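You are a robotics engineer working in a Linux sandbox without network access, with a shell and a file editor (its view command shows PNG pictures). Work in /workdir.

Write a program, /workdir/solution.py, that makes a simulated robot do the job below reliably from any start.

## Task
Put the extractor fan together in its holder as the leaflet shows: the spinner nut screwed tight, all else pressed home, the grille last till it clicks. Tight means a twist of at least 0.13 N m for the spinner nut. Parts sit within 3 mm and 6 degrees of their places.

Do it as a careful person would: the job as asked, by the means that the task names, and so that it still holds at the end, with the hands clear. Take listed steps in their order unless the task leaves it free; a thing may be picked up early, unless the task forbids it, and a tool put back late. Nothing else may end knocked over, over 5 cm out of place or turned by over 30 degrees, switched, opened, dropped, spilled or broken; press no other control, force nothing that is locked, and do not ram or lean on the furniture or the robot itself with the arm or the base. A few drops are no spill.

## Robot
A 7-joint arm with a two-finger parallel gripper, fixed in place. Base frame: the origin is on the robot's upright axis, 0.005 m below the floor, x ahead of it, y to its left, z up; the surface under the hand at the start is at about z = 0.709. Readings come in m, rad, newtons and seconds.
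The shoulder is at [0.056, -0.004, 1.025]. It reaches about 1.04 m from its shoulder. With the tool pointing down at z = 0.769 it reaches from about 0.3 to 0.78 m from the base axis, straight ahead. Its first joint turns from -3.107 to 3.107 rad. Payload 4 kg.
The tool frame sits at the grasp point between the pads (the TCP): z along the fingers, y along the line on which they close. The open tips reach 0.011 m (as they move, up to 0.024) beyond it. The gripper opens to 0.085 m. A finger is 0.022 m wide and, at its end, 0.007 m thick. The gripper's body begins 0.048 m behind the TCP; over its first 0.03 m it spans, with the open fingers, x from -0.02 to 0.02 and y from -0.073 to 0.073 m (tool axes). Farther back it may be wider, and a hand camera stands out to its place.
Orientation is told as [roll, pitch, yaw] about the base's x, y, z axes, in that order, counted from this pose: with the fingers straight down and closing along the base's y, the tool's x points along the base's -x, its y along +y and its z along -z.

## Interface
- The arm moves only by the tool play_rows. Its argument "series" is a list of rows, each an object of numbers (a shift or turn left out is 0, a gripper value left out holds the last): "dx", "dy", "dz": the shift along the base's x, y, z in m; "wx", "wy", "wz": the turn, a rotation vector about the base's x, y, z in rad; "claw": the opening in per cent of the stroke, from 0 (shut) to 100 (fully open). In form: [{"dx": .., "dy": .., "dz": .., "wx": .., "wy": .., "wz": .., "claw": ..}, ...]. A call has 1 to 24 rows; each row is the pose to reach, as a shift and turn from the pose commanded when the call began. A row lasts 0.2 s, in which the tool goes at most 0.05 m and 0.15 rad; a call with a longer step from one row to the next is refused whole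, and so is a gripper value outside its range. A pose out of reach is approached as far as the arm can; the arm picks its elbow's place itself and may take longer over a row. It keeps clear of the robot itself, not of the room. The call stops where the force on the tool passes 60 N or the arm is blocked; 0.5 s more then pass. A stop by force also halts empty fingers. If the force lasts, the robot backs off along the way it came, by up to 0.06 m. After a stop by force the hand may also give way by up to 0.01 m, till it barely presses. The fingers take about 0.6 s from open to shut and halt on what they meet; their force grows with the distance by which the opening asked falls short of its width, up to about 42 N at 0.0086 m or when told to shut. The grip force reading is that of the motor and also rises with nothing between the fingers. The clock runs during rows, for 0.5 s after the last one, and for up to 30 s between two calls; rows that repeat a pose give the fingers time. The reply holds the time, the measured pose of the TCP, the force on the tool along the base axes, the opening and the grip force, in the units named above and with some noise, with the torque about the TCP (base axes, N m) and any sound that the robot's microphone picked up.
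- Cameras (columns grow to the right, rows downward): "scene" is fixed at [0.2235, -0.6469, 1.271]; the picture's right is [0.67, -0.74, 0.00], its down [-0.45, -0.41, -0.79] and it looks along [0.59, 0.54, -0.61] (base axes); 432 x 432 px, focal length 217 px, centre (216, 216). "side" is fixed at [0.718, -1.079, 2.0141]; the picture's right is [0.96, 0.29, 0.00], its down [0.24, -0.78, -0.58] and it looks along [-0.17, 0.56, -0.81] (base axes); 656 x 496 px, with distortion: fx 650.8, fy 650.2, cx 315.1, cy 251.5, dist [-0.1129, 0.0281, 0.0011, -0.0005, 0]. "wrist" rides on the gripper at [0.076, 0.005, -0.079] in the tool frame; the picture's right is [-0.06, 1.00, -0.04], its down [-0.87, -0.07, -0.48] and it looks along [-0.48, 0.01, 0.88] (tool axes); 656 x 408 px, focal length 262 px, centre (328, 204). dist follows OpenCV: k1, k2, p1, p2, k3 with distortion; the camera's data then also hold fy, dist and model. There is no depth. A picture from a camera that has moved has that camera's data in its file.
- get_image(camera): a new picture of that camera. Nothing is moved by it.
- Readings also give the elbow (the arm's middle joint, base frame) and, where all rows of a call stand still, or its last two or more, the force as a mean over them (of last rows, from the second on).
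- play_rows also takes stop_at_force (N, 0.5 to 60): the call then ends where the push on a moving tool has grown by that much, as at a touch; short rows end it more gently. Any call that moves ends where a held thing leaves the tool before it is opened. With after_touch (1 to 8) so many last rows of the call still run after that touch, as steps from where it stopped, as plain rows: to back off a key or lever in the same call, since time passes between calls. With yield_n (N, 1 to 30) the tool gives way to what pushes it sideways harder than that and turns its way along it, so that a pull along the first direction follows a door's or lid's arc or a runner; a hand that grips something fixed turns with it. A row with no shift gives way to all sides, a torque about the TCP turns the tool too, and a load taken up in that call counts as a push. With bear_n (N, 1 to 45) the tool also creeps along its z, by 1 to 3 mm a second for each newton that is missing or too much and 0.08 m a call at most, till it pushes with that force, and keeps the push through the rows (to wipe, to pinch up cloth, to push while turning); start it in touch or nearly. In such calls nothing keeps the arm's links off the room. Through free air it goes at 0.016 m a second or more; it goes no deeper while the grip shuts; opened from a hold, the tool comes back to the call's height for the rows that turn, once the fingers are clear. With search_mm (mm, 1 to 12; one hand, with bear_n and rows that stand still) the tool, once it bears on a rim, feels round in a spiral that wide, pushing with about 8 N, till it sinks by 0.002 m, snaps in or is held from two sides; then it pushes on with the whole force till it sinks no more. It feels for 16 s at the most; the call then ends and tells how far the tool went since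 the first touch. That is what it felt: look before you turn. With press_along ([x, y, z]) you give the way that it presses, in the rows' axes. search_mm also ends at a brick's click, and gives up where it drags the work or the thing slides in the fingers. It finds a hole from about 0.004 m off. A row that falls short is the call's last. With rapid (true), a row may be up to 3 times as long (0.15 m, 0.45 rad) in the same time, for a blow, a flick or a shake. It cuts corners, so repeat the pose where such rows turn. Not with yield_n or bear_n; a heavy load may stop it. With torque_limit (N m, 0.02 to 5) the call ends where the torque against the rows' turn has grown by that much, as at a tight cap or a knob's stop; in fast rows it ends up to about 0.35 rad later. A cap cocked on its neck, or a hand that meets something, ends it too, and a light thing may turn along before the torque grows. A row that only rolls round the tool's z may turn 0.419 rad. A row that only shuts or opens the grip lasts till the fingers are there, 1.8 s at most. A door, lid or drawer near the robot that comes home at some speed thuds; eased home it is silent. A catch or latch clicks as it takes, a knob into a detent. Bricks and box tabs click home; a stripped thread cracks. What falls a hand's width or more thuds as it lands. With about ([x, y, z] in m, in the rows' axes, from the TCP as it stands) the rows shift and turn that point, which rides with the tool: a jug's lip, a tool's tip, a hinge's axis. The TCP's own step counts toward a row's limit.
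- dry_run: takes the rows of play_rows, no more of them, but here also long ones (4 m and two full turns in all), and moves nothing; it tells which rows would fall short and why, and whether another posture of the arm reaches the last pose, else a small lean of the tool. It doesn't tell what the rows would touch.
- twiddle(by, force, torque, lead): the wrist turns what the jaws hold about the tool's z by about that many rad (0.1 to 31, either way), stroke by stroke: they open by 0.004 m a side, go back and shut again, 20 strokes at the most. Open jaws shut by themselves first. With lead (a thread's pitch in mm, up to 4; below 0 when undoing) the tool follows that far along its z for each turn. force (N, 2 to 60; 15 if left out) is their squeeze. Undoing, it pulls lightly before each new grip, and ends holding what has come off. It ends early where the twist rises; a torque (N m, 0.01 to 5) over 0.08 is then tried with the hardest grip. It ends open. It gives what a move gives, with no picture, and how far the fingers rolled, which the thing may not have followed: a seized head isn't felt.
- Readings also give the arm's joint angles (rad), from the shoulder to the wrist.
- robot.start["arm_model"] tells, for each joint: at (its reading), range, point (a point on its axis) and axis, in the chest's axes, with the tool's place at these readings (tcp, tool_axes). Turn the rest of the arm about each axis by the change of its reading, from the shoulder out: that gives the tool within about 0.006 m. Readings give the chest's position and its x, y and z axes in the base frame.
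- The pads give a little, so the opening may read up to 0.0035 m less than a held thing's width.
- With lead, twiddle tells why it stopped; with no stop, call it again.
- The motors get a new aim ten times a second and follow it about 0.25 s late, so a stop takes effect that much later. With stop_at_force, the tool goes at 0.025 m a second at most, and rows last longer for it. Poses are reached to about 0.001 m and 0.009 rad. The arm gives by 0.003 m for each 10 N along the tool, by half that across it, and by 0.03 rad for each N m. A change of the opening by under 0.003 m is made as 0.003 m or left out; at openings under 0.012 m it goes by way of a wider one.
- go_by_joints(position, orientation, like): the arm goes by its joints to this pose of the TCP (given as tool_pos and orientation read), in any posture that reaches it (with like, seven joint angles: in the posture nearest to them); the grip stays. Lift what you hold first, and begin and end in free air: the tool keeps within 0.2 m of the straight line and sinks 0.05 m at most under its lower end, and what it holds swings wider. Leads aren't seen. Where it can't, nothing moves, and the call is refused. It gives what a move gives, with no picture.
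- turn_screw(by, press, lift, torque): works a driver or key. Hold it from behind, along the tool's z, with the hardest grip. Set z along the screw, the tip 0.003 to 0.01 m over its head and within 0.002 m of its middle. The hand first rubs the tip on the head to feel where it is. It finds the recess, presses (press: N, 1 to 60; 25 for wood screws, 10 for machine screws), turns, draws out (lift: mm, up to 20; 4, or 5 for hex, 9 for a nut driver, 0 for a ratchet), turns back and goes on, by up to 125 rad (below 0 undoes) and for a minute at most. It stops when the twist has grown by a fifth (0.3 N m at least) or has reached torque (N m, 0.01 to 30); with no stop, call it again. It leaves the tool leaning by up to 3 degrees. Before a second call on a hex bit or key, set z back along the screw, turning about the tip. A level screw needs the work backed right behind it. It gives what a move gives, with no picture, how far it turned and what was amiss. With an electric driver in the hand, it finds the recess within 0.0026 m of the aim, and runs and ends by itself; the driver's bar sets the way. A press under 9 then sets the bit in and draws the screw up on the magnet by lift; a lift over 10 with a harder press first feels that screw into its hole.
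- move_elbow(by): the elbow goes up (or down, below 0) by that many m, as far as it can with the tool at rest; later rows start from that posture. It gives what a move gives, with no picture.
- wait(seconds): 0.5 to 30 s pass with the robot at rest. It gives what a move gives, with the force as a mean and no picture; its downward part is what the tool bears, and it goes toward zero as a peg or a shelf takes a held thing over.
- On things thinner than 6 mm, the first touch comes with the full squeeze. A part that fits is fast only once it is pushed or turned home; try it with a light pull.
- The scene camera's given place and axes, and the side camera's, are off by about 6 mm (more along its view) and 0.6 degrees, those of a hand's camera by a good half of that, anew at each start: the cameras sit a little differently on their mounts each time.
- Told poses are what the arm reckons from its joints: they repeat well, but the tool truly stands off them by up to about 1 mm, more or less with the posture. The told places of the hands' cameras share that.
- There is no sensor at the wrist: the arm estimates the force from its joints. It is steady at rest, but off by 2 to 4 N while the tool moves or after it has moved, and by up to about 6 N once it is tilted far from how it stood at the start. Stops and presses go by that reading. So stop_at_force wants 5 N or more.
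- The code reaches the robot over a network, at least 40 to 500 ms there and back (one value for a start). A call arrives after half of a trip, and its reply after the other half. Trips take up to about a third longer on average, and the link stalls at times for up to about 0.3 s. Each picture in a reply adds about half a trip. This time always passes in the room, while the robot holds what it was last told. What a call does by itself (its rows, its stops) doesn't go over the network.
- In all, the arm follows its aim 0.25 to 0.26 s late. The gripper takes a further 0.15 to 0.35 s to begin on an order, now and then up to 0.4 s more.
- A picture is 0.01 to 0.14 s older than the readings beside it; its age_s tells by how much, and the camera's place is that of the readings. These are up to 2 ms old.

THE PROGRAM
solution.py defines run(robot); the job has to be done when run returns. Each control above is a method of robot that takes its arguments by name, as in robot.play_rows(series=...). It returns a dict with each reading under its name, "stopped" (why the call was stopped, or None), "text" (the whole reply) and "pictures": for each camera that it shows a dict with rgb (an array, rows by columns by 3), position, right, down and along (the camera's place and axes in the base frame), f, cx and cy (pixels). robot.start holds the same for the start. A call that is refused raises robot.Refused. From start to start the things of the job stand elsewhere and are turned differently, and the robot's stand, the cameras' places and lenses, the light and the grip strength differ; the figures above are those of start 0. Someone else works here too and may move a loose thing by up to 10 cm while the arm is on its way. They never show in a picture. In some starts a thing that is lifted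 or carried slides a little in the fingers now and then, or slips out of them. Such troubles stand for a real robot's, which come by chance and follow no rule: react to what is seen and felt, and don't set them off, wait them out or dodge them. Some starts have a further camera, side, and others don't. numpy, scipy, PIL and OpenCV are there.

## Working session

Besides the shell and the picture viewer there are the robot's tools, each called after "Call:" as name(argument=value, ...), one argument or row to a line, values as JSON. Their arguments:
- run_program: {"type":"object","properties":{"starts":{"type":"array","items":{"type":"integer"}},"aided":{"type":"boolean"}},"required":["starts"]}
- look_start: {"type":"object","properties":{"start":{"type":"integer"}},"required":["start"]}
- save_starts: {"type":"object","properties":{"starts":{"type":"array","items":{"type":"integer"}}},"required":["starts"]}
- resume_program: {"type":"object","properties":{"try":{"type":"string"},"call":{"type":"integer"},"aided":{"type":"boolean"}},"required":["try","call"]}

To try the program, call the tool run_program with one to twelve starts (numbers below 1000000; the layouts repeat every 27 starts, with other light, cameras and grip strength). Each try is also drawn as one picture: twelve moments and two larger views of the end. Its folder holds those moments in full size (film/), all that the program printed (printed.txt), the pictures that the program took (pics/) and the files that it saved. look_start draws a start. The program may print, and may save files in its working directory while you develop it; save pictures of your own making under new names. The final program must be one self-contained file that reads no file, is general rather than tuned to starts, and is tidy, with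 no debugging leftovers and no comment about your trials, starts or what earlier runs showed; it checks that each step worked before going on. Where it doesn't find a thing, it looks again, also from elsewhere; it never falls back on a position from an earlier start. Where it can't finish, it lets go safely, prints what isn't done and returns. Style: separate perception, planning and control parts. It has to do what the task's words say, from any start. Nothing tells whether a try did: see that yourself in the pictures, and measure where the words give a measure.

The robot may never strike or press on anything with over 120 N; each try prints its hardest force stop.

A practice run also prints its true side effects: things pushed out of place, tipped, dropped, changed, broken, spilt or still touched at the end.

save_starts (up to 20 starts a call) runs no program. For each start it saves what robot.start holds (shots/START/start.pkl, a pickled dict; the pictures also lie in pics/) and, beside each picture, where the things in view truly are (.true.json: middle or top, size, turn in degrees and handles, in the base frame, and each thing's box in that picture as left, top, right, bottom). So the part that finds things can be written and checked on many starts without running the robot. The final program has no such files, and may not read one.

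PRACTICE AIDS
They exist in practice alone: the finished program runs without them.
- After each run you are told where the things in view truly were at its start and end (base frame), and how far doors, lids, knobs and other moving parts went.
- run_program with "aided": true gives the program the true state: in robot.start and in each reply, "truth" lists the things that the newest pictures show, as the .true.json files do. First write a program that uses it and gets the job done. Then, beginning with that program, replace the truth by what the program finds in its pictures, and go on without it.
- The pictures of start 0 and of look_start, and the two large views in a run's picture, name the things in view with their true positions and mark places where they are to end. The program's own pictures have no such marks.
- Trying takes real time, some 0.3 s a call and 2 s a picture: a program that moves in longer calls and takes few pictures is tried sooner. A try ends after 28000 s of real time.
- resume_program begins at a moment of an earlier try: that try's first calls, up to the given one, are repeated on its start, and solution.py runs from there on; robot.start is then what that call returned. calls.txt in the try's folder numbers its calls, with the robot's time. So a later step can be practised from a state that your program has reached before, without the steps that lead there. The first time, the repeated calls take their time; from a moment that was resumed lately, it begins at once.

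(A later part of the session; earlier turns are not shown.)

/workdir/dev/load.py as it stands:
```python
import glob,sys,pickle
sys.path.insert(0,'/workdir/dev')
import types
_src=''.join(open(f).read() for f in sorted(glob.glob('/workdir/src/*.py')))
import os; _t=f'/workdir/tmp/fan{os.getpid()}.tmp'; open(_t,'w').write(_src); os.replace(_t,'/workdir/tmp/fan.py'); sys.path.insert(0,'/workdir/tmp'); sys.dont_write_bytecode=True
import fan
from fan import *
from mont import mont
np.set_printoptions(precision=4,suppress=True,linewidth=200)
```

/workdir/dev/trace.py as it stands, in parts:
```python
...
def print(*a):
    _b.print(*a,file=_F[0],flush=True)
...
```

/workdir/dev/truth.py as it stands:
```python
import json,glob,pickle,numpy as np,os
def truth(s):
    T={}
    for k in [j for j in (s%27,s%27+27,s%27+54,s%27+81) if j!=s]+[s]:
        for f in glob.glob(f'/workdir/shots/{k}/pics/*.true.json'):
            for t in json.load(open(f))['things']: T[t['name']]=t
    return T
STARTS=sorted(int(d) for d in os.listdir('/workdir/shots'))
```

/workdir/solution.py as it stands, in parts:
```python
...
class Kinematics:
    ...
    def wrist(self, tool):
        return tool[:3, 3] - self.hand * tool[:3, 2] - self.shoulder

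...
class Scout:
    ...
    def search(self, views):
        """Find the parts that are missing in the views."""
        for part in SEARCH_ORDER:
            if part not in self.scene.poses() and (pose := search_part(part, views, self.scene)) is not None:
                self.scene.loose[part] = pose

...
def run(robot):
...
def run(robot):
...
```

```bash
cd /workdir && cat src/d_planning.py; cat dev/trace.py; cat dev/build.sh; cat dev/rep.py; cat dev/replay.py; cat dev/rerun.py; ls dev runs
```

```text
# ======================================================================================
# Planning
# ======================================================================================

SIGHT = np.array([-np.sin(0.35), 0, np.cos(0.35)])      # from the camera past the fingertips, in tool axes
HOVER = 0.055


@dataclass
class Move:
    """Take a part with the tool at the hold (in the part's frame) and bring it to the target pose."""
    hold: np.ndarray
    width: float
    opening: float
    target: np.ndarray
    mounts: bool = False


def lifted(pose, rise):
    return shift(rise * Z) @ pose


def flips_needed(pose):
    return round(angle_between(pose[:3, 2], Z) / (np.pi / 2))


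class Planner:
    """Chooses poses for looking, gripping and putting down that are in reach and touch nothing."""

    def __init__(self, kinematics, scene, eye):
        self.kinematics, self.scene, self.eye = kinematics, scene, eye
        self.map_backdrop()

    def map_backdrop(self):
        """Take whatever large thing hides the table behind the holder, like the leaflet, as a steep slope."""
        scene, table = self.scene, self.scene.table
        blind = ~table.bare & (apply(inverse(table.frame), table.cells)[..., 1] > HOLDER_HALF * scene.kit.wide)
        if GRILLE in scene.loose:
            blind &= scene.kit.shape(GRILLE).distance(apply(inverse(scene.loose[GRILLE]), table.cells)) > 0.012
        blind = grown(grown(blind, -9), 10)
        self.backdrop = np.minimum(2.2 * table.CELL * np.cumsum(blind, 0), 0.42) * blind

    @property
    def travel_level(self):
        """The height over which nothing stands but the backdrop."""
        return self.scene.housing[2, 3] + 22 * self.scene.kit.tall + 0.018

    def clearance(self, points, poses):
        """Each point's distance, up to 3 cm, from table, backdrop, housing and parts at the poses."""
        scene = self.scene
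        room = np.minimum(points[:, 2] - scene.table.level - scene.table.values(self.backdrop, points), 0.03)
        things = [(scene.kit.housing, scene.housing)] + [(scene.kit.shape(part), poses[part]) for part in poses]
        for shape, pose in things:
            local = (points - pose[:3, 3]) @ pose[:3, :3]
            near = ((local > shape.corners.min(0) - 0.03) & (local < shape.corners.max(0) + 0.03)).all(1)
            if near.any():
                room[near] = np.minimum(room[near], shape.distance(local[near]))
        return room

    def hand_fits(self, tool, gap, poses, margin=0.0):
        points, room = hand_points(round(gap / MM))
        return bool((self.clearance(apply(tool, points), poses) > room + margin).all())

    def reaches(self, tool, rise):
        return all(self.kinematics.posture(lifted(tool, height)) is not None for height in (0, rise))

    def way(self, joints, goal, gap, load=None):
        """Postures that lead from the joint angles to the goal pose, with the hand and its load clear."""
        end, poses = self.kinematics.posture(goal), self.scene.poses()
        if end is None:
            raise Setback("a pose is out of reach")

        def room(angles):
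            points = hand_points(round(gap / MM))[0]
            points = points if load is None else np.vstack([points, load])
            return self.clearance(apply(self.kinematics.tool_at(angles), points), poses).min()

        needed, ways = min(0.015, room(joints) - 0.003, room(end) - 0.003), []
        for shares, rise in (((), 0), ((0.5,), 0.04), ((0, 1), 0.05), ((0, 0.5, 1), 0.1), ((0, 0.3, 0.7, 1), 0.17)):
            stops = [joints] + [self.kinematics.raised(joints + s * (end - joints), rise) for s in shares] + [end]
            postures = [angles for leg in zip(stops, stops[1:]) for angles in self.kinematics.route(*leg)]
            path = [angles for a, b in zip([joints] + postures, postures)
                    for angles in np.linspace(a, b, 3 + int(np.abs(b - a) @ (30, 30, 15, 20, 10, 10, 4)))]
            ways.append((min(map(room, path)), postures))
            if ways[-1][0] > needed:
                break
        return max(ways, key=lambda way: way[0])[1]

    def viewpoint(self, target, direction, distance, joints, yaws=None):
        """A tool pose from which the camera sees the target from about that direction and distance."""
        options = []
        for yaw, pitch in itertools.product(np.arange(24) * np.pi / 12 if yaws is None else yaws, np.arange(-0.5, 0.85, 0.1)):
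            axes = tool_axes(yaw, pitch)
            sight, eye = axes[:3, :3] @ SIGHT, axes[:3, :3] @ self.eye
            lowest = apply(axes, hand_points(85)[0])[:, 2].min()
            length = max(distance, (self.travel_level - lowest + eye[2] - target[2]) / -sight[2])
            tool = shift(target - length * sight - eye) @ axes
            if (angles := self.kinematics.posture(tool)) is not None:
                cost = angle_between(sight, direction) + 0.04 * np.abs(angles - joints).sum() + length - distance
                options.append((cost, tool, target - np.outer(np.arange(0.02, 0.2, 0.01), sight)))
        if options:
            costs, tools, rays = (np.array(column) for column in zip(*options))
            hidden = self.scene.kit.housing.distance(apply(inverse(self.scene.housing), rays)).min(1) < 0.01
            for tool in tools[np.argsort(costs + 0.6 * hidden)]:
                if self.hand_fits(tool, FULL_GAP, self.scene.poses(), 0.008):
                    return tool
        raise Setback("there is no way to look at it")

    def next_move(self, part, least_restagings=0):
        """The first of the fewest moves that get a loose part into its seat."""
        seatings = self.seatings(part)

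        def first_move(pose, restagings):
            if flips_needed(pose) > restagings:
                return None
            if restagings == 0:
                return self.mounting(part, pose, seatings)
            moves = itertools.islice(self.restagings(part, pose, flips_needed(pose) == restagings), 60)
            return next((move for move in moves if first_move(move.target, restagings - 1)), None)

        for count in range(least_restagings, 4):
            if best := first_move(self.scene.loose[part], count):
                return best
        raise Setback("there is no way to take it")

    def opening(self, part, pose, hold, width, plays=(0.018, 0.011, 0.006)):
        """The widest gap at which the hand has room round the part at the pose, or None."""
        poses = {**self.scene.poses(), part: pose}
        gaps = (min(width + play, FULL_GAP) for play in plays)
        return next((gap for gap in gaps if self.hand_fits(pose @ hold, gap, poses)), None)

    def seats_well(self, part, seat, hold, width):
        rise = self.travel_level - seat[2, 3]
        return self.reaches(seat @ hold, rise) and self.opening(part, seat, hold, width, [0.007]) is not None

    def seatings(self, part):
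        """The holds and seat poses of the plainest kind that works: straight down across the part, if it can."""
        kit, boxy = self.scene.kit, part.symmetry == 2
        seats = [self.scene.seat(part) @ turn(Z * angle) for angle in np.linspace(0, 2 * np.pi, part.symmetry or 12, endpoint=False)]
        for lean, lengthwise in itertools.product((0, 0.15, 0.3, 0.45) if part is not NUT else [0], range(1 + boxy)):
            width = (part.body[0] if lengthwise else part.hold_width) * kit.wide
            tips = part.hold_above * kit.tall + 2.2 * MM + PAD_HALF_WIDTH * np.sin(lean)
            holds = [shift(tips * Z) @ tool_axes(step * np.pi / 12, pitch) @ shift(-tip_reach(width) * Z)
                     for step in range(6 * lengthwise, 24, 12 if boxy else 1) for pitch in {lean, -lean}]
            if any(self.seats_well(part, seats[0], hold, width) for hold in holds):
                return [(hold, width, seat) for hold in holds for seat in seats]
        raise Setback("the hand cannot get to its seat")

    def mounting(self, part, pose, seatings):
        """The move of an upright part to its seat in which the hand turns least, or None."""
        def cost(seating):
            tools = pose @ seating[0], seating[2] @ seating[0]
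            first, last = (wrap(heading(tool[:, 0]) - self.kinematics.azimuth(tool[:, 3])) for tool in tools)
            return 1.5 * abs(first - last) + abs(last)

        openings = {}
        for hold, width, seat in sorted(seatings, key=cost):
            if id(hold) not in openings:
                openings[id(hold)] = self.reaches(pose @ hold, HOVER) and self.opening(part, pose, hold, width)
            if openings[id(hold)] and self.seats_well(part, seat, hold, width):
                return Move(hold, width, openings[id(hold)], seat, mounts=True)
        return None

    def pinches(self, part, pose):
        """Ways to close the fingers level on the resting part: the direction, the width, and how far off its middle."""
        sizes, middle = self.scene.kit.metres(part.body), np.zeros(3)
        if part.symmetry == 2:
            level = [k for k in range(3) if abs(pose[2, k]) < 0.5]
            return [(sign * pose[:3, k], sizes[k], share * sizes[0] * X) for k in level for sign in (1, -1)
                    for share in ((0, 0.33, -0.33) if k and 0 in level else [0])]
        if flips_needed(pose) == 1:
            ways = [(unit(np.cross(pose[:3, 2], Z)), sizes[0], middle)]
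            ways += [(pose[:3, 2], sizes[2], pose[2, :3] * 0.015 * (part is MOTOR))]
            return [(sign * across, width, aside) for across, width, aside in ways for sign in (1, -1)]
        width = part.hold_width * self.scene.kit.wide if part is GRILLE else sizes[0]
        return [(turn(Z * k * np.pi / 6)[:3, 0], width, middle) for k in range(12)]

    def hold_for(self, part, axes, width, aside, ups):
        """The hold with those axes in the part's frame, as deep as the fingertips may go with each way up."""
        kit = self.scene.kit
        tips = kit.middle(part) + aside + 0.007 * axes[:, 2]
        for up in ups:
            floor = part.hold_above * kit.tall if part in (IMPELLER, GRILLE) else (kit.shape(part).corners @ up).min()
            least = floor + 2 * MM + PAD_HALF_WIDTH * abs(axes[:, 0] @ up) + (width / 2 + 0.013) * abs(axes[:, 1] @ up)
            tips = tips + up * max(0.0, least - tips @ up)
        return frame(axes, tips - tip_reach(width) * axes[:, 2])

    def restagings(self, part, pose, flipping):
        """Moves that put the part on a free spot, if flipping a quarter turn nearer to upright; the best first."""
        grips = []
        for (across, width, aside), side in itertools.product(self.pinches(part, pose), (1, -1)):
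            attitude = turn(-side * flipping * across * np.pi / 2) @ pose
            on_end = part.symmetry == 2 and abs(attitude[2, 0]) > 0.5
            if flipping and (flips_needed(attitude) >= flips_needed(pose) or on_end):
                continue
            rolls = [0] if flipping or part in (IMPELLER, GRILLE) else (0, 0.13, -0.13, 0.26, -0.26)
            pitches = (0.48, 0.62, 0.95, 1.09) if flipping else (0, 0.2, 0.35, 0.5, 0.65, 0.8, 0.95, 1.1)
            for pitch, roll in itertools.product(pitches, rolls):
                axes = inverse(pose) @ turn(roll * np.cross(across, Z)) @ tool_axes(heading(across) - np.pi / 2, side * pitch)
                hold = self.hold_for(part, axes[:3, :3], width, aside, (pose[2, :3], attitude[2, :3]))
                grips.append((pitch + 8 * abs(roll) + 4 * width + 30 * norm(aside), hold, width, attitude))
        for _, hold, width, attitude in sorted(grips, key=lambda grip: grip[0]):
            if self.reaches(pose @ hold, HOVER) and (opening := self.opening(part, pose, hold, width)):
                for target in itertools.islice(self.set_downs(part, attitude, hold, width, pose @ hold), 20):
                    yield Move(hold, width, opening, target)

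    def barest_spot(self):
        """The spot in easy reach that is farthest from anything that is not table."""
        table = self.scene.table
        easy = np.abs(norm(table.cells[..., :2] - self.kinematics.shoulder[:2]) - 0.48) < 0.11
        room = cv2.distanceTransform(np.uint8(grown(grown(table.empty, 1), -1)), cv2.DIST_L2, 3)
        return table.cells[easy][room[easy].argmax()]

    def free_spots(self, part, near):
        """Spots on the table in easy reach with room round them, the best first."""
        scene, table = self.scene, self.scene.table
        cells = table.cells[::5, ::5].reshape(-1, 3)
        inland = cv2.distanceTransform(np.uint8(table.top & (self.backdrop == 0)), cv2.DIST_L2, 3)
        things = [(scene.kit.housing, scene.housing)]
        things += [(scene.kit.shape(other), pose) for other, pose in scene.loose.items() if other is not part]
        room = np.min([shape.distance(apply(inverse(pose), cells + 0.008 * Z)) for shape, pose in things], 0)
        room = np.minimum(room, table.values(inland, cells) * table.CELL) - scene.kit.span(part)
        radius = norm(cells[:, :2] - self.kinematics.shoulder[:2])
        costs = norm(cells[:, :2] - near[:2]) + 5 * np.maximum(0.06 - room, 0) + 3 * np.maximum(abs(radius - 0.5) - 0.1, 0)
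        spots = []
        for index in np.argsort(costs):
            if room[index] > 0.012 and len(spots) < 8 and all(norm(cells[index] - spot) > 0.05 for spot in spots):
                spots.append(cells[index])
        return spots

    def set_downs(self, part, attitude, hold, width, tool):
        """Poses on the table in that attitude, but for the yaw, to which the part can go from the tool pose."""
        start = self.kinematics.posture(tool)
        for spot in self.free_spots(part, tool[:3, 3]):
            targets = [self.scene.kit.resting(part, turn(Z * k * np.pi / 6) @ attitude, spot) for k in range(12)]
            targets = [target for target in targets if self.reaches(target @ hold, HOVER)]
            if start is not None:
                targets.sort(key=lambda target: np.abs(self.kinematics.posture(target @ hold) - start).sum())
            yield from (target for target in targets if self.opening(part, target, hold, width, [0.014]))




# ---------------- dev trace (not part of the final program) ----------------
import pickle as _pk, time as _tm, traceback as _tb
_NAME={MOTOR:'fan motor',IMPELLER:'impeller',NUT:'spinner nut',TIMER:'timer module',TERMINAL:'terminal block',CAPACITOR:'capacitor',SENSOR:'humidity sensor',GRILLE:'front grille'}
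import builtins as _b
_F=[None]
def print(*a):
    _b.print(*a,file=_F[0],flush=True)
_LOG=[]; _S=dict(part=None,truth={})
def _r(x,k=1,n=1): return np.round(np.asarray(x,float)*k,n).tolist()
class _Tap:
    def __init__(s,robot): s.r=robot; s.start=robot.start; s.Refused=robot.Refused
    def __getattr__(s,name):
        def f(**kw):
            try: d=getattr(s.r,name)(**kw)
            except s.Refused as e: _LOG.append((name,kw,str(e))); print('   .%d'%len(_LOG),name,'REFUSED',e); raise
            _LOG.append((name,kw,d)); n=len(_LOG)
            if name=='get_image':
                t=[t for t in d.get('truth',[]) if t['name']==_NAME.get(_S['part'])]
                a=_S['scout'].arm; print('   .%d pic'%n,*[(x['centre'],x['yaw'],x['tilt'])+(('inhand',_r(apply(inverse(a.pose),x['centre']),1e3,0)) if a.held_gap else ()) for x in t])
            else:
                o={k:v for k,v in kw.items() if k not in('series','position','orientation','like')}
                if 'series' in kw: l=kw['series'][-1]; o['d']=_r([l.get(k,0) for k in('dx','dy','dz')],1e3)
                print('   .%d'%n,name[:4],o or '','t%.0f'%d['time'],_r(d['tool_pos'],1e3),_r(d['orientation'],1,2),'F',_r(d['force'],1,0),'g%.1f'%(d['finger_gap']*1e3),(d['stopped'] or '').replace('the force on the tool changed by as much as was asked','F').replace('stopped in ','').split('; the commanded')[0][:150],*re.findall('rolled: .*',d['text']),*re.findall('heard: .*',d['text']))
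            return d
        return f
def _wrap(owner,name,before=None,after=None):
    old=getattr(owner,name) if owner else globals()[name]
    def f(*a,**k):
        if before: before(*a,**k)
        r=old(*a,**k)
        if after: after(r,*a,**k)
        return r
    setattr(owner,name,f) if owner else globals().__setitem__(name,f)
def _inst(s,part): _S['part']=part; print('==',part.name,'call',len(_LOG),'cpu %.0f'%_tm.process_time())
_wrap(Fitter,'install',_inst)
_wrap(Scout,'measure_workplace',None,lambda r,s:print('SCENE',_r(s.scene.housing[:3,3],1e3),_r(heading(s.scene.housing[:,0]),57.3),_r([s.scene.kit.wide,s.scene.kit.tall],1e3,3),'zt',_r(s.scene.table.level,1e3),'mount',_r(s.tuning.mount[:3,3],1e3),'missing',[p.name for p in LEAFLET_ORDER if p not in s.scene.loose]))
_wrap(Planner,'next_move',None,lambda m,s,p,*a:print(' PLAN',_r(apply(s.scene.loose[p],s.scene.kit.metres((0,0,p.height/2))),1e3),'flips',flips_needed(s.scene.loose[p]),'mount' if m.mounts else ('to',_r(m.target[:2,3],1e3,0),flips_needed(m.target)),'pitch',_r(angle_between((s.scene.loose[p]@m.hold)[:3,2],-Z),57.3,0),'w',_r([m.width,m.opening],1e3)))
_wrap(None,'track_held',None,lambda r,p,k,v,h,**kw:print(' HELD d',_r(apply(r[0],k.middle(p))-apply(h,k.middle(p)),1e3),_r(rotvec_of(r[0]@inverse(h)),57.3),'s%.2f'%r[1]))
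_wrap(None,'track_housing',None,lambda r,s,*a:print(' HOUSE d',_r((r-s.housing)[:2,3],1e3),_r(rotvec_of(r@inverse(s.housing))[2],57.3,2)))
_wrap(None,'marked_face',None,lambda r,p,k,vs,pose:print(' MARK',[(_r(pose[2,:3]@n,1,0),[round(m,3) for v in vs if (m:=marking(p,k,v,pose,n)) is not None]) for n in (Y,-Y,Z,-Z)]))
_wrap(None,'has_moved',None,lambda r,p,k,v,pose,*a:r and print(' MOVED',p.name,'s%.2f'%refine_pose(p,k,[v],pose)[1]))
_wrap(Fitter,'push_in',lambda s,h,m:print(' HOME',_r(h[:3,3],1e3),'mouth',_r(m,1e3)))
_wrap(Fitter,'screw_on',lambda s,h,m:print(' HOME',_r(h[:3,3],1e3),'mouth',_r(m,1e3)))
_wrap(Fitter,'press_on_top',lambda s,p,h:print(' PRESS',p.name,'tcp expected',_r(s.scene.seat(p)[2,3]+p.height*s.kit.tall+tip_reach(0),1e3)))
_EV=[]
def _ev(fn,p,v,pose,out,**k):
    sc=_S['scout'].scene; t=v.tuning
    _EV.append(dict(fn=fn,n=next(i+1 for i,l in enumerate(_LOG) if l[0]=='get_image' and l[2]['pictures']['wrist'] is v.picture),part=p and p.name,tool=v.tool,gap=v.gap,tuning=(t.mount,t.white,t.table),kit=(sc.kit.wide,sc.kit.tall),housing=sc.housing,zt=sc.table.level,fitted=[q.name for q in sc.fitted],loose={q.name:x for q,x in sc.loose.items()},pose=pose,out=out,**k))
_wrap(Scout,'measure_workplace',lambda s:_S.update(scout=s))
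_wrap(None,'track_held',None,lambda r,p,k,v,h,**kw:_ev('held',p,v,h,r,**kw))
_wrap(None,'track_housing',None,lambda r,s,v,*a:_ev('house',_S['part'],v,None,r))
_wrap(None,'has_moved',None,lambda r,p,k,v,pose,*a:_ev('moved',p,v,pose,r,tol=a[0]))
_run=run
def run(robot):
    if type(robot).__name__!='Replay': _F[0]=open('trace.txt','w')
    try: _run(_Tap(robot))
    except Exception: print(_tb.format_exc())
    print('END calls',len(_LOG),'cpu %.0f'%_tm.process_time())
    if type(robot).__name__!='Replay': _pk.dump((dict(robot.start),_LOG),open('log.pkl','wb'))
    _pk.dump(_EV,open(robot.dir+'/events.pkl' if type(robot).__name__=='Replay' else 'events.pkl','wb'))
#!/bin/bash
# build.sh [final]
cd /workdir; if [ "$1" = final ]; then cat src/*.py > solution.py; else cat src/*.py dev/trace.py > solution.py; fi; python3 -B -c "import solution" && wc -l solution.py
#!/usr/bin/env python3
"""summary of the traces of the given run dirs"""
import sys,re,glob,pickle,numpy as np
for d in sorted(sum([glob.glob(f'/workdir/runs/{a}*') for a in sys.argv[1:]],[])):
    try: L=open(d+'/trace.txt').read().split('\n')
    except FileNotFoundError: print(d,'no trace'); continue
    out=[];notes=[];cur=None;n=0;t=0
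    for l in L:
        if m:=re.match(r'   \.(\d+)',l): n=int(m[1]); t=(re.findall(r' t(\d+) ',l) or [t])[0]
        if l.startswith('=='): out.append(l.split()[1][:3]+':')
        elif l.startswith(' PLAN'): out[-1]+='M' if 'mount' in l else 'r'
        elif l.startswith(' PRESS'): out[-1]+='P'
        elif l.startswith('   .'):
            if out:
                if 'search_mm' in l: out[-1]+='s'
                if ' twid' in l: out[-1]+='t'
                if 'snap' in l.split('heard')[-1] and 'heard' in l: out[-1]+='!'
            if 'REFUSED' in l: notes.append(f'.{n} refused')
            if 'heard' in l and re.sub('snap|[, ]','',l.split('heard:')[1]): notes.append(f'.{n} heard'+l.split('heard:')[1])
        elif l.startswith('SCENE'):
            if 'missing []' not in l: notes.append(l[l.index('missing'):])
        elif l and not l.startswith((' HELD',' HOUSE',' MARK',' MOVED',' HOME','END','The fan',' ~')): notes.append(f'.{n} '+l.replace('; trying again','')[:150])
    print(d.split('/')[-1],'OK ' if 'The fan is assembled.' in L else 'BAD',f't{t} n{n}',L[-2].split('calls')[-1].split(' ',2)[-1],' '.join(out))
    for x in notes[:8]+(['...']+notes[-2:] if len(notes)>10 else notes[8:]): print('      ',x)
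"""replay a run's log through the current (or the run's own) program; raises Stop at call n"""
import pickle,glob,sys,types,numpy as np
class Stop(BaseException): pass
class Replay:
    class Refused(Exception): pass
    def __init__(s,run,upto=10**9):
        s.dir=glob.glob(f'/workdir/runs/{run}*')[0]
        s.start,s.log=pickle.load(open(s.dir+'/log.pkl','rb')); s.i=0; s.upto=min(upto,len(s.log))
    def __getattr__(s,name):
        def f(**kw):
            if s.i>=s.upto: raise Stop()
            n,k,d=s.log[s.i]; s.i+=1
            if n!=name: print('DIVERGED at',s.i,n,name); raise Stop()
            if isinstance(d,str): raise s.Refused(d)
            return d
        return f
def frames(mod,run,upto):
    """run mod.run up to the call; returns dict function name -> locals, and the Replay"""
    r=Replay(run,upto); out={}
    try: mod.run(r)
    except Stop:
        tb=sys.exc_info()[2]
        while tb: out[tb.tb_frame.f_code.co_name]=tb.tb_frame.f_locals; tb=tb.tb_next
    return out,r
def own(run):
    """the run's own program as a module, without its trace"""
    d=glob.glob(f'/workdir/runs/{run}*')[0]; m=types.ModuleType('own'); sys.modules['own']=m
    exec(compile(open(d+'/solution.py').read().split('# ---------------- dev trace')[0],d+'/solution.py','exec'),m.__dict__); return m
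import sys; sys.path[:0]=['/workdir/dev','/workdir']; sys.dont_write_bytecode=True
from replay import *
import solution
try: solution.run(Replay(sys.argv[1],int(sys.argv[2]) if len(sys.argv)>2 else 10**9))
except Stop: pass
dev:
ba.py
base0.py
build.sh
collect.py
data.py
ev.py
exp1.py
exp2.py
exp3.py
exp4.py
last.sh
load.py
measure.py
mklayouts.py
mont.py
rep.py
replay.py
rerun.py
sec.sh
showshots.py
sub.py
t_cramp.py
t_dim.py
t_held.py
t_held2.py
t_house.py
t_ins.py
t_parts.py
t_plan.py
t_slide.py
t_tint.py
trace.py
truth.py

runs:
003_start4
004_start4
005_start4
006_start4
007_start4
008_start4
011_start108
011_start117
012_start109
012_start110
012_start111
012_start112
012_start113
012_start114
012_start115
012_start116
012_start118
012_start119
012_start120
012_start121
013_start122
013_start123
013_start124
013_start125
013_start126
013_start127
013_start128
013_start129
013_start130
013_start131
013_start133
013_start134
014_start112
014_start128
015_start128
016_start128
017_start108
017_start109
017_start112
017_start128
018_start110
018_start111
018_start113
018_start114
018_start115
018_start116
018_start117
018_start118
018_start119
018_start120
018_start121
018_start122
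019_start116
020_start116
021_start116
```

```bash
cd /workdir && ls runs/018_start111 runs/018_start111/pics | head -60; cat runs/018_start111/trace.txt | cut -c1-150 | tail -12; cat runs/018_start111/printed.txt; cat dev/t_plan.py; cat dev/data.py; cat dev/exp4.py; df -h /workdir | tail -1; du -sh runs
```

```text
runs/018_start111:
calls.txt
film
film.png
pics
printed.txt
solution.py
trace.txt

runs/018_start111/pics:
000_scene.json
000_scene.png
000_side.json
000_side.png
000_wrist.json
000_wrist.png
003_wrist.json
003_wrist.png
005_wrist.json
005_wrist.png
008_wrist.json
008_wrist.png
010_wrist.json
010_wrist.png
012_wrist.json
012_wrist.png
015_wrist.json
015_wrist.png
017_wrist.json
017_wrist.png
019_wrist.json
019_wrist.png
022_wrist.json
022_wrist.png
024_wrist.json
024_wrist.png
027_wrist.json
027_wrist.png
029_wrist.json
029_wrist.png
032_wrist.json
032_wrist.png
   .25 go_b  t48 [299.9, -514.2, 886.1] [0.0, 0.4, -2.01] F [-2.0, -1.0, -1.0] g85.3 
   .26 pic
   .27 play {'d': [0.0, 0.0, 0.0]} t51 [300.0, -514.3, 886.2] [0.0, 0.4, -2.01] F [-1.0, -1.0, -1.0] g0.0 
   .28 go_b  t59 [239.7, -457.5, 889.1] [-0.0, -0.0, 1.94] F [-0.0, -1.0, -1.0] g0.0 
   .29 play {'d': [0.2, 0.0, -34.0]} t60 [240.3, -457.4, 855.5] [0.0, 0.0, 1.94] F [0.0, -1.0, -1.0] g0.0 
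   .30 play {'stop_at_force': 6, 'd': [-0.0, -0.0, -16.0]} t62 [240.0, -457.3, 847.8] [0.0, 0.0, 1.94] F [-2.0, -1.0, 0.0] g0.0 row 7: F
   .31 play {'d': [-0.1, -0.2, 41.1]} t62 [240.1, -457.7, 888.5] [0.0, 0.0, 1.94] F [-0.0, -1.0, -1.0] g0.0 
   .32 go_b  t66 [606.0, -6.9, 888.3] [0.0, -0.0, 3.13] F [-2.0, -1.0, 0.0] g0.0 
   .33 play {'d': [0.5, -0.7, -86.8]} t67 [606.3, -8.6, 801.3] [-0.0, 0.01, 3.12] F [-1.0, 0.0, 0.0] g0.0 
   .34 play {'stop_at_force': 6, 'd': [-0.0, -0.0, -48.0]} t71 [607.1, -8.5, 777.2] [-0.0, 0.01, 3.12] F [-1.0, -1.0, 1.0] g0.0 row 16: F
   .35 play {'d': [-0.6, 0.9, 111.7]} t72 [605.9, -7.1, 889.4] [0.0, 0.0, 3.13] F [-1.0, -1.0, -2.0] g0.0 
   .36 play {'d': [0.0, 0.0, 0.0]} t74 [605.9, -7.1, 889.1] [0.0, 0.0, 3.13] F [-1.0, -1.0, -2.0] g85.3 
from data import *
for s in [int(a) for a in sys.argv[1:]] or SETS:
    D,T,H,kit,zt,V=scene(s); t0=time.time(); line=[]
    sc=Scene(kit,H,Table(H,zt,V[:11]))
    for p in SEARCH_ORDER:
        pose=search_part(p,V[:5],sc); c=np.array(T[NAME[p]]['centre'])
        e=99 if pose is None else norm(centre(p,kit,pose)-c)/MM
        if e>3: line.append('SURVEY %s %.0f'%(p.name[:5],e)); pose=find_pose(p,kit,[v for v in V if v.tag==NAME[p]],np.array([*c[:2],zt]))[0]
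        sc.loose[p]=pose
    t1=time.time(); K=Kinematics(D['start']); pl=Planner(K,sc,apply(inverse(V[0].tool),V[0].eye))
    for p in LEAFLET_ORDER:
        keep=sc.loose[p]; txt=p.name[:3]
        for variant in range(2 if p in MARKED and flips_needed(keep) else 1):
            sc.loose[p]=kit.resting(p,turn(Z*np.pi*variant)@keep,sc.place(p,keep)); txt+=':'
            try:
                for i in range(5):
                    m=pl.next_move(p); pick=sc.loose[p]@m.hold; pit=round(np.degrees(angle_between(pick[:3,2],-Z)))
                    if m.mounts: txt+='M'+(str(pit) if pit else '')+('L' if p.symmetry==2 and m.width>.025 else ''); break
                    txt+=('F' if flips_needed(m.target)<flips_needed(sc.loose[p]) else 'P')+(str(pit) if pit!=28 else ''); sc.loose[p]=m.target
            except Setback as e: txt+='FAIL'
        line.append(txt); del sc.loose[p]; sc.fitted.append(p)
    print(s,'%.0f+%.0fs'%(t1-t0,time.time()-t1),' '.join(l for l in line if l[3:] not in(':M',':FM',':FM:FM')))
from load import *
import glob,time
from truth import truth
SETS=[s for s in range(108,135) if s!=132]
def data(s): return pickle.load(open(sorted(glob.glob(f'/workdir/runs/01[123]_start{s}/shots.pkl'))[-1],'rb'))
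NAME={MOTOR:'fan motor',IMPELLER:'impeller',NUT:'spinner nut',TIMER:'timer module',TERMINAL:'terminal block',CAPACITOR:'capacitor',SENSOR:'humidity sensor',GRILLE:'front grille'}
def label(im,t):
    im=np.ascontiguousarray(im); cv2.putText(im,str(t),(3,16),0,0.55,(0,255,255),2); return im
def scene(s):
    D=data(s); T=truth(s); H,w,t,m=pickle.load(open('/workdir/tmp/house.pkl','rb'))[s]
    zt=T['front grille']['foot_top_z'][0]-.0004; kit=Kit(w,(H[2,3]-zt)/PLATE_HEIGHT)
    V=[View(d['pic'],d['tool'],d['gap'],Tuning(m)) for d in D['shots']]
    tun=learn_colours(V[:11],H,kit); V=[v.retuned(tun) for v in V]
    for v,d in zip(V,D['shots']): v.tag=d['tag']
    return D,T,H,kit,zt,V
def true_pose(part,t,kit):
    """bbox centre, tilt, yaw"""
    return np.array(t['centre']),t['tilt'],t['yaw']
def centre(part,kit,pose): return apply(pose,kit.metres((0,0,part.height/2)))
def draw(v,shape,pose,r,sz=200,ctr=None):
    ctr=apply(pose,shape.corners.mean(0)) if ctr is None else ctr
    c=v.pixels(ctr); k=sz/2/(r*v.focal/norm(v.eye-ctr))
    I=cv2.warpAffine(v.picture['rgb'][...,::-1],np.array([[k,0,sz/2-k*c[0]],[0,k,sz/2-k*c[1]]]),(sz,sz),flags=cv2.INTER_CUBIC)
    _,P,_=v.outline(shape,v.to_camera@pose)
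    for u in np.round((P-c)*k+sz/2).astype(int):
        if 0<=u.min() and u.max()<sz: I[u[1],u[0]]=(0,255,255)
    return I

def _r(x,k=1,n=1): return np.round(np.asarray(x,float)*k,n).tolist()
def run(robot):
    robot.start['pictures']=robot.get_image(camera='wrist')['pictures']
    arm=Arm(robot); home=shift([.6658,-.1453,.7557])@tool_axes(3.12)
    def show(t): print(t,_r(apply(inverse(home),arm.pose[:3,3])*[1,1,-1],1e3),_r(rotvec_of(arm.pose@inverse(home)),57.3),_r(arm.force,1,0),arm.sounds,(arm.stopped or '')[:20])
    for dx,n in ((3,3),(-.7,7)):
        arm.move_to(lifted(home@shift([dx*MM,.5*MM,0]),.012)); arm.settle_at(lifted(home@shift([dx*MM,.5*MM,0]),.012)); show('up')
        arm.feel_down(.01); show('touch')
        g=arm.kinematics.give(arm.joints,-7*Z); print(_r(g,1e3))
        for k in range(n): arm.move_by(g[:3],g[3:],step=.003); show(k)
        arm.move_by(-n*g[:3],-n*g[3:],step=.005); show('back')
/dev/vda        252G  4.3G   77G   6% /
2.8G	runs
```

```bash
cd /workdir && cat runs/018_start111/pics/003_wrist.json; echo; dev/build.sh final; cat > tmp/r111.py <<'EOF'
import sys,re,json,glob,pickle,resource,faulthandler,time
faulthandler.enable()
sys.path[:0]=['/workdir']; sys.dont_write_bytecode=True
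from solution import *
import solution
from PIL import Image
d='/workdir/runs/018_start111'
L=[l for l in open(d+'/trace.txt') if l.startswith('   .')]
pics=sorted(glob.glob(d+'/pics/*wrist.png'))[1:]
class Stop(BaseException): pass
class R:
    class Refused(Exception): pass
    start=pickle.load(open('/workdir/runs/012_start111/shots.pkl','rb'))['start']
    def __getattr__(s,name):
        def f(**kw):
            if not L: raise Stop()
            l=L.pop(0)
            if name=='get_image':
                assert 'pic' in l,l
                p=pics.pop(0); j=json.load(open(p[:-3]+'json')); j['rgb']=np.array(Image.open(p))[...,:3]; return dict(pictures=dict(wrist=j))
            assert name[:4] in l,(name,l)
            if 'REFUSED' in l: raise s.Refused(l)
            m=re.search(r' t\d+ (\[.*?\]) (\[.*?\]) F (\[.*?\]) g([\d.]+) (.*)',l)
            pos=np.array(eval(m[1]))/1e3; o=kw.get('orientation',eval(m[2]))
            if 'like' in kw: s.q=kw['like']
            return {'tool_pos':pos,'orientation':o,'joint angles':s.q,'force':eval(m[3]),'finger_gap':float(m[4])/1e3,'stopped':m[5].strip() or None,'text':''}
        return f
old=solution.search_part
def sp(p,*a):
    r=old(p,*a); print(p.name,r is not None,resource.getrusage(0).ru_maxrss/1e3,time.process_time(),flush=True); return r
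solution.search_part=sp
try: run(R())
except Stop: print('stop',resource.getrusage(0).ru_maxrss/1e3)
EOF
export OMP_NUM_THREADS=1 OPENBLAS_NUM_THREADS=1; timeout 500 python3 tmp/r111.py
```

```text
{"position": [0.5816, -0.1553, 1.2036], "right": [-0.1992, -0.9781, 0.0613], "down": [-0.9738, 0.2046, 0.0995], "along": [-0.1099, -0.0399, -0.9932], "f": 266.3, "cx": 328.0, "cy": 204.0, "age_s": 0.037}
1658 solution.py
grille True 413.464 6.298382851
impeller True 413.464 7.898402266
timer module True 413.464 9.644239692
terminal block True 413.464 10.364690155
spinner nut True 413.464 10.942492674
motor True 413.552 12.820710811
capacitor True 413.552 13.441383431
humidity sensor True 413.552 14.119151221
stop 413.552
```

```bash
cat /sys/fs/cgroup/memory.events /sys/fs/cgroup/memory.max /sys/fs/cgroup/memory.peak 2>&1; dmesg 2>&1 | tail -5; free -m; ps aux --sort=-rss | head -5 | cut -c1-200; cd /workdir; ls -la --time-style=full-iso runs/018_*/trace.txt runs/018_*/solution.py | awk '{print $7,$9}' | sort | cut -c1-8,19-
```

```text
cat: /sys/fs/cgroup/memory.events: No such file or directory
cat: /sys/fs/cgroup/memory.max: No such file or directory
cat: /sys/fs/cgroup/memory.peak: No such file or directory
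bash: line 201: dmesg: command not found
               total        used        free      shared  buff/cache   available
Mem:            3983         354        2915          13         937        3628
Swap:              0           0           0
USER       PID %CPU %MEM    VSZ   RSS TTY      STAT START   TIME COMMAND
root         1  0.3  0.3  65452 13256 ?        S<Ll 07:32   0:42 /process_api --firecracker-init --addr 0.0.0.0:2024 --max-ws-buffer-size 32768 --block-local-connections --log-vsock-port 5002 --contro
agent     5034  0.0  0.1   7112  4240 ?        R    11:26   0:00 ps aux --sort=-rss
agent      451  0.0  0.0   6064  3548 ?        Ss   07:32   0:00 bash /dev/fd/3
10:35:18 runs/018_start122/solution.py
10:35:18 runs/018_start115/solution.py
10:35:18 runs/018_start121/solution.py
10:35:18 runs/018_start111/solution.py
10:35:30 runs/018_start114/solution.py
10:35:31 runs/018_start118/solution.py
10:35:31 runs/018_start116/solution.py
10:35:32 runs/018_start113/solution.py
10:35:44 runs/018_start117/solution.py
10:35:44 runs/018_start110/solution.py
10:35:45 runs/018_start119/solution.py
10:35:47 runs/018_start120/solution.py
10:35:57 runs/018_start111/trace.txt
10:35:58 runs/018_start113/trace.txt
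10:44:25 runs/018_start120/trace.txt
10:45:18 runs/018_start121/trace.txt
10:45:33 runs/018_start118/trace.txt
10:45:41 runs/018_start119/trace.txt
10:45:42 runs/018_start122/trace.txt
10:46:18 runs/018_start115/trace.txt
10:46:27 runs/018_start114/trace.txt
10:47:36 runs/018_start110/trace.txt
10:49:57 runs/018_start117/trace.txt
10:58:38 runs/018_start116/trace.txt
```

```bash
cd /workdir
sed -i 's/^try: run(R())/def rss(): return int(open("\/proc\/self\/statm").read().split()[1])*4\/1e3,int(open("\/proc\/self\/statm").read().split()[2])*4\/1e3\nprint("base",rss())\nob=Scout.rebuild\ndef rb(*a):\n    ob(*a); print("rebuild",rss(),resource.getrusage(0).ru_maxrss\/1e3)\nScout.rebuild=rb\ntry: run(R())/' tmp/r111.py; export OMP_NUM_THREADS=1 OPENBLAS_NUM_THREADS=1; timeout 500 python3 tmp/r111.py
```

```text
base (98.232, 51.308)
rebuild (188.716, 58.288) 188.492
rebuild (261.268, 58.544) 265.08
rebuild (340.04, 58.672) 365.824
rebuild (396.404, 58.736) 400.264
rebuild (334.684, 59.056) 400.264
rebuild (396.48, 59.056) 400.284
grille True 410.024 6.538028693
impeller True 410.024 8.175487933
timer module True 410.024 9.920517421
terminal block True 410.024 10.67856144
spinner nut True 410.024 11.300366961
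motor True 410.12 13.288464167
capacitor True 410.12 13.970977104
humidity sensor True 410.12 14.697094493
stop 410.12
```

```bash
cd /workdir && cat dev/t_ins.py; python3 dev/t_ins.py mot,imp,tim,ter,cap,hum,gri 017 018_start110 018_start115 018_start118 018_start119 018_start121 018_start122 2>&1 | cut -c1-170 | head -90
```

```text
import sys,re,glob,numpy as np,ast
def parse(l):
    m=re.search(r' t\d+ (\[.*?\]) (\[.*?\]) F (\[.*?\]) g([\d.]+)',l)
    return m and [np.array(ast.literal_eval(x)) for x in m.groups()]
rows=[]
for d in sorted(sum([glob.glob(f'/workdir/runs/{a}*') for a in sys.argv[2:]],[])):
    L=open(d+'/trace.txt').read().split('\n')
    for i,l in enumerate(L):
        if l.startswith('=='): part=l.split()[1][:3]
        if l.startswith(' HOME') and part in sys.argv[1]:
            home=np.array(ast.literal_eval(re.search(r'\[.*\]',l)[0])); seq=[]
            for k in L[i+1:]:
                if k.startswith((' ~',' HELD',' HOUSE')) or ' pic' in k: continue
                p=parse(k)
                if not p or (seq and p[3]>seq[0][0][3]+3): break
                seq.append((p,k))
            if not seq: continue
            yaw=seq[0][0][1][2]; R=np.array([[-np.cos(yaw),-np.sin(yaw),0],[-np.sin(yaw),np.cos(yaw),0],[0,0,1]])
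            f=lambda p:'%5.1f%5.1f%5.1f'%tuple(R@(p[0]-home))
            s=[p for p,k in seq if 'search' in k]; first=[p for p,k in seq if 'stop_at_force' in k][0]
            rows.append(f"{part} {d.split('/')[-1].replace('_start','_'):9s} first{f(first)} | "+('search'+f(s[0]) if s else ' '*21)+f" | end{f(seq[-1][0])} F{np.round(R@seq[-1][0][2]).astype(int)} dyaw {seq[-1][0][1][2]-yaw:.2f} "+'!'*any('snap' in k for p,k in seq))
print('\n'.join(sorted(rows)))
cap 017_108   first  0.1 -0.4  0.0 |                       | end -0.0 -1.1  0.1 F[-1  1  2] dyaw 0.00 
cap 017_109   first  0.2  0.2 -0.3 |                       | end  0.3  0.3 -0.3 F[-1  0  5] dyaw 0.00 
cap 017_112   first  0.3  0.4  0.1 |                       | end  0.6 -0.2  0.0 F[-1  1  3] dyaw 0.00 
cap 017_128   first -0.2 -0.3  0.4 |                       | end  0.2 -0.4  0.3 F[0 2 3] dyaw 0.00 
cap 018_110   first -0.4 -0.1  0.1 |                       | end -0.6  0.3  0.0 F[-1  1  3] dyaw 0.00 
cap 018_115   first -0.3 -0.2  0.3 |                       | end -0.4 -1.4  0.3 F[1 0 4] dyaw 0.00 
cap 018_118   first -0.5  0.3  6.5 | search  0.8  1.1  0.6 | end -0.3  1.3  0.4 F[-2 -4  4] dyaw 0.01 
cap 018_119   first -0.0  0.7  4.9 | search -0.9 -0.6 -0.3 | end -0.9  0.8 -0.3 F[-1 -2  1] dyaw -0.01 
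cap 018_121   first -0.5 -0.2  6.1 | search -0.3 -0.7  0.5 | end -0.4 -1.0  0.4 F[-2  2  3] dyaw 0.00 
cap 018_122   first  0.0  0.0 -0.2 |                       | end -0.2 -1.0 -0.2 F[-2  2  4] dyaw 0.00 
gri 017_108   first -0.3 -0.6  2.2 |                       | end -0.1 -0.2  0.7 F[-2  1  0] dyaw 0.01 !
gri 017_109   first -0.2 -0.2  8.6 | search -0.2  1.5  2.0 | end  1.1  0.7  0.9 F[-3  0  0] dyaw 0.00 !
gri 017_128   first  0.5  0.3  8.5 | search -1.5  0.6  0.9 | end -1.5  0.6  0.9 F[ 2 -2  1] dyaw 0.01 !
gri 018_110   first  0.1 -0.0  1.7 |                       | end -0.7 -0.2  0.8 F[-3  3 -2] dyaw 0.00 !
gri 018_115   first  0.5  0.7  8.5 | search -1.1 -0.1  2.2 | end -0.3 -0.7  1.2 F[-2  2  1] dyaw 0.00 !
gri 018_118   first  0.2 -0.4  2.3 |                       | end  0.5 -0.3  1.4 F[-2 -1  2] dyaw 0.00 !
gri 018_119   first  0.1 -0.1  3.0 |                       | end -0.2 -0.1  2.0 F[ 0  0 -1] dyaw 0.01 !
gri 018_121   first  0.2  1.0  9.4 | search -1.1 -0.4  1.3 | end -1.1 -0.4  1.3 F[-2 -1  0] dyaw 0.02 !
gri 018_122   first  0.5  0.2  2.6 |                       | end  0.9  0.2  0.4 F[-2  0  3] dyaw 0.00 !
hum 017_108   first  0.5 -0.4  6.0 | search -2.4  0.5  3.3 | end -0.8  0.2 -2.5 F[-1 -1 -2] dyaw 0.02 
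hum 017_109   first -0.5  0.3  4.8 |                       | end -0.4 -0.0 -0.3 F[ 0 -1  0] dyaw 0.00 
hum 017_112   first  0.3 -0.0  1.2 |                       | end  1.0  0.1 -8.8 F[2 0 4] dyaw 0.00 
hum 017_128   first -0.1 -0.2  0.7 |                       | end -0.7 -0.2 -1.3 F[-2 -2  4] dyaw 0.00 
hum 018_110   first  0.3 -0.3  7.1 | search -0.4 -0.3  0.3 | end -0.1  0.0  0.3 F[-4  1  3] dyaw 0.00 
hum 018_115   first -0.6  0.1  5.2 | search -2.6  0.6  0.2 | end -2.1  0.3  0.3 F[1 1 1] dyaw 0.04 
hum 018_118   first  0.5 -0.5  6.7 | search  0.3 -1.3  1.3 | end -0.8 -0.9  0.2 F[ 1 -1  0] dyaw -0.02 
hum 018_119   first  0.3  0.7  5.8 | search -1.0 -0.1 -0.2 | end -0.6  0.2 -0.3 F[-4 -1  3] dyaw 0.00 
hum 018_121   first  0.5 -0.3  2.1 |                       | end -0.3 -0.2  0.8 F[ 0  0 -2] dyaw 0.00 
hum 018_122   first  0.0  0.1  5.5 | search -0.7  0.7  1.6 | end -0.6  0.7 -1.3 F[ 1 -4  4] dyaw 0.01 
imp 017_108   first -0.1 -0.6  1.7 |                       | end  1.3 -0.1 -0.7 F[-1 -1  2] dyaw 0.00 !
imp 017_109   first  0.1  0.2  1.4 |                       | end -0.0 -0.2  1.3 F[-1  1 -1] dyaw 0.00 !
imp 017_112   first -0.2  0.1 31.5 |                       | end -0.1  0.1 -0.3 F[-3  0  3] dyaw 0.00 !
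imp 017_128   first  0.0  0.3  1.7 |                       | end -0.7 -0.1  0.3 F[-1  0  3] dyaw 0.00 !
imp 018_110   first -0.5  0.1  1.2 |                       | end -1.1 -0.1  0.1 F[0 0 3] dyaw 0.00 !
imp 018_115   first -0.3  0.3 28.7 |                       | end -0.7  0.1  0.2 F[-1  2  1] dyaw 0.00 !
imp 018_118   first -0.2 -0.3  1.6 |                       | end -0.2 -0.2  0.2 F[-3  1  3] dyaw 0.00 !
imp 018_119   first -0.0 -0.1  1.1 |                       | end -0.4  0.2  0.2 F[-4  1  4] dyaw 0.00 !
imp 018_121   first  0.3  0.1 30.6 |                       | end  0.2  0.0  0.0 F[ 0 -1 -2] dyaw 0.00 !
imp 018_122   first  0.1  0.2  1.9 |                       | end  0.1  0.4 -0.8 F[-3 -1  4] dyaw 0.00 !
mot 017_108   first  0.1 -0.2  0.8 |                       | end  0.2 -0.1 -1.7 F[-2  1  1] dyaw 0.00 !
mot 017_109   first  0.2  0.2  0.9 |                       | end -0.3 -0.0 -0.3 F[-1  1  3] dyaw 0.01 !
mot 017_112   first  1.2 -0.0  5.8 |                       | end  2.8 -0.4 -2.0 F[-3  1  1] dyaw 0.00 !
mot 017_128   first  0.1 -0.1  1.0 |                       | end  0.6  0.1 -0.5 F[ 0  0 -1] dyaw 0.00 !
mot 018_110   first  0.1  0.3  0.5 |                       | end  0.2  0.0 -0.5 F[0 1 1] dyaw 0.00 !
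mot 018_115   first -0.1  0.2  1.1 |                       | end  0.4  0.1 -0.2 F[-1  0  3] dyaw 0.00 !
mot 018_118   first -0.0 -0.3  0.8 |                       | end -0.0 -0.3 -0.9 F[-2  0  1] dyaw 0.00 !
mot 018_119   first  0.4  0.0  0.8 |                       | end -0.1  0.1 -0.5 F[-1  1  0] dyaw 0.00 !
mot 018_121   first  0.8  0.1  0.8 |                       | end  0.6  0.4 -0.4 F[-2 -1  0] dyaw 0.00 !
mot 018_122   first -0.1 -0.4  0.8 |                       | end  0.6  0.2 -1.7 F[ 0 -1  1] dyaw 0.00 !
ter 017_108   first -0.2 -0.1  5.6 | search -0.5 -0.8  1.2 | end -1.1 -0.2 -1.6 F[-1 -3 -1] dyaw 0.01 !
ter 017_109   first -0.2  0.1  5.9 | search -2.1 -1.3  1.1 | end -1.6 -0.6 -0.2 F[-2  0  2] dyaw 0.00 !
ter 017_112   first  0.1 -0.1  6.5 | search -1.1  0.3  0.4 | end -1.1  0.3  0.4 F[0 0 1] dyaw 0.00 !
ter 017_128   first  0.7 -0.2  1.3 |                       | end  0.1 -0.4  0.0 F[ 1  1 -2] dyaw 0.00 !
ter 018_110   first -0.2  0.1  1.3 |                       | end -0.5  0.3  0.1 F[-1  2  4] dyaw 0.00 !
ter 018_115   first  0.7  0.2  6.4 | search -2.0  0.5  1.2 | end -1.1 -0.2  0.1 F[-1  1  6] dyaw 0.00 !
ter 018_118   first  0.1 -0.1  6.7 | search -0.6 -0.9  0.0 | end -0.6 -0.9  0.0 F[0 1 2] dyaw 0.00 !
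ter 018_119   first -0.2  0.1  5.2 | search -1.3  0.9  1.1 | end -1.2  0.8 -0.2 F[-3  1  3] dyaw -0.01 !
ter 018_121   first -0.3  0.4  6.4 | search -1.8 -0.2  0.4 | end -1.8 -0.2  0.4 F[-1 -1 -1] dyaw -0.01 !
ter 018_122   first  0.7  0.1  6.4 | search -1.7 -0.5  0.1 | end -1.7 -0.5  0.1 F[-2  0  2] dyaw 0.00 !
tim 017_108   first  0.2 -0.5  6.5 | search  2.0 -0.2  4.3 | end  1.7 -0.4 -0.3 F[-3 -1  2] dyaw 0.01 !
tim 017_108   first -0.2  0.6  6.9 | search -1.4  1.2  5.7 | end -1.5  1.2  5.8 F[ 3 -1  1] dyaw -0.01 
tim 017_109   first -0.4  0.1  2.9 |                       | end -0.3 -0.2 -0.4 F[-1  0  3] dyaw 0.01 !
tim 017_112   first -0.1 -0.1  6.4 | search  1.2 -0.1  1.3 | end  1.2 -0.1  1.3 F[0 0 1] dyaw 0.00 !
tim 017_128   first  0.1 -0.2  6.1 | search  0.2 -0.9  3.5 | end -0.8 -0.6  0.2 F[-3 -1  2] dyaw 0.02 !
tim 018_110   first -0.2  0.2  4.4 |                       | end  0.4 -0.3 -0.2 F[-2  2  3] dyaw 0.00 !
tim 018_115   first  0.4 -0.2  1.4 |                       | end -0.3 -0.4  0.1 F[1 1 0] dyaw 0.00 !
tim 018_118   first -0.3 -0.0  0.3 |                       | end -0.3 -0.0  0.3 F[0 1 5] dyaw 0.00 !
tim 018_119   first  0.6  0.1  4.0 |                       | end  0.8  0.8  3.0 F[-2  1  3] dyaw 0.00 !
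tim 018_121   first  0.4  0.3  6.2 | search  0.4  0.3  0.4 | end  0.4  0.3  0.4 F[-1 -1  0] dyaw 0.00 !
tim 018_122   first -0.3  0.4  6.2 | search -1.5 -0.1  0.3 | end -1.5 -0.1  0.3 F[-1 -2  2] dyaw 0.00 !
```

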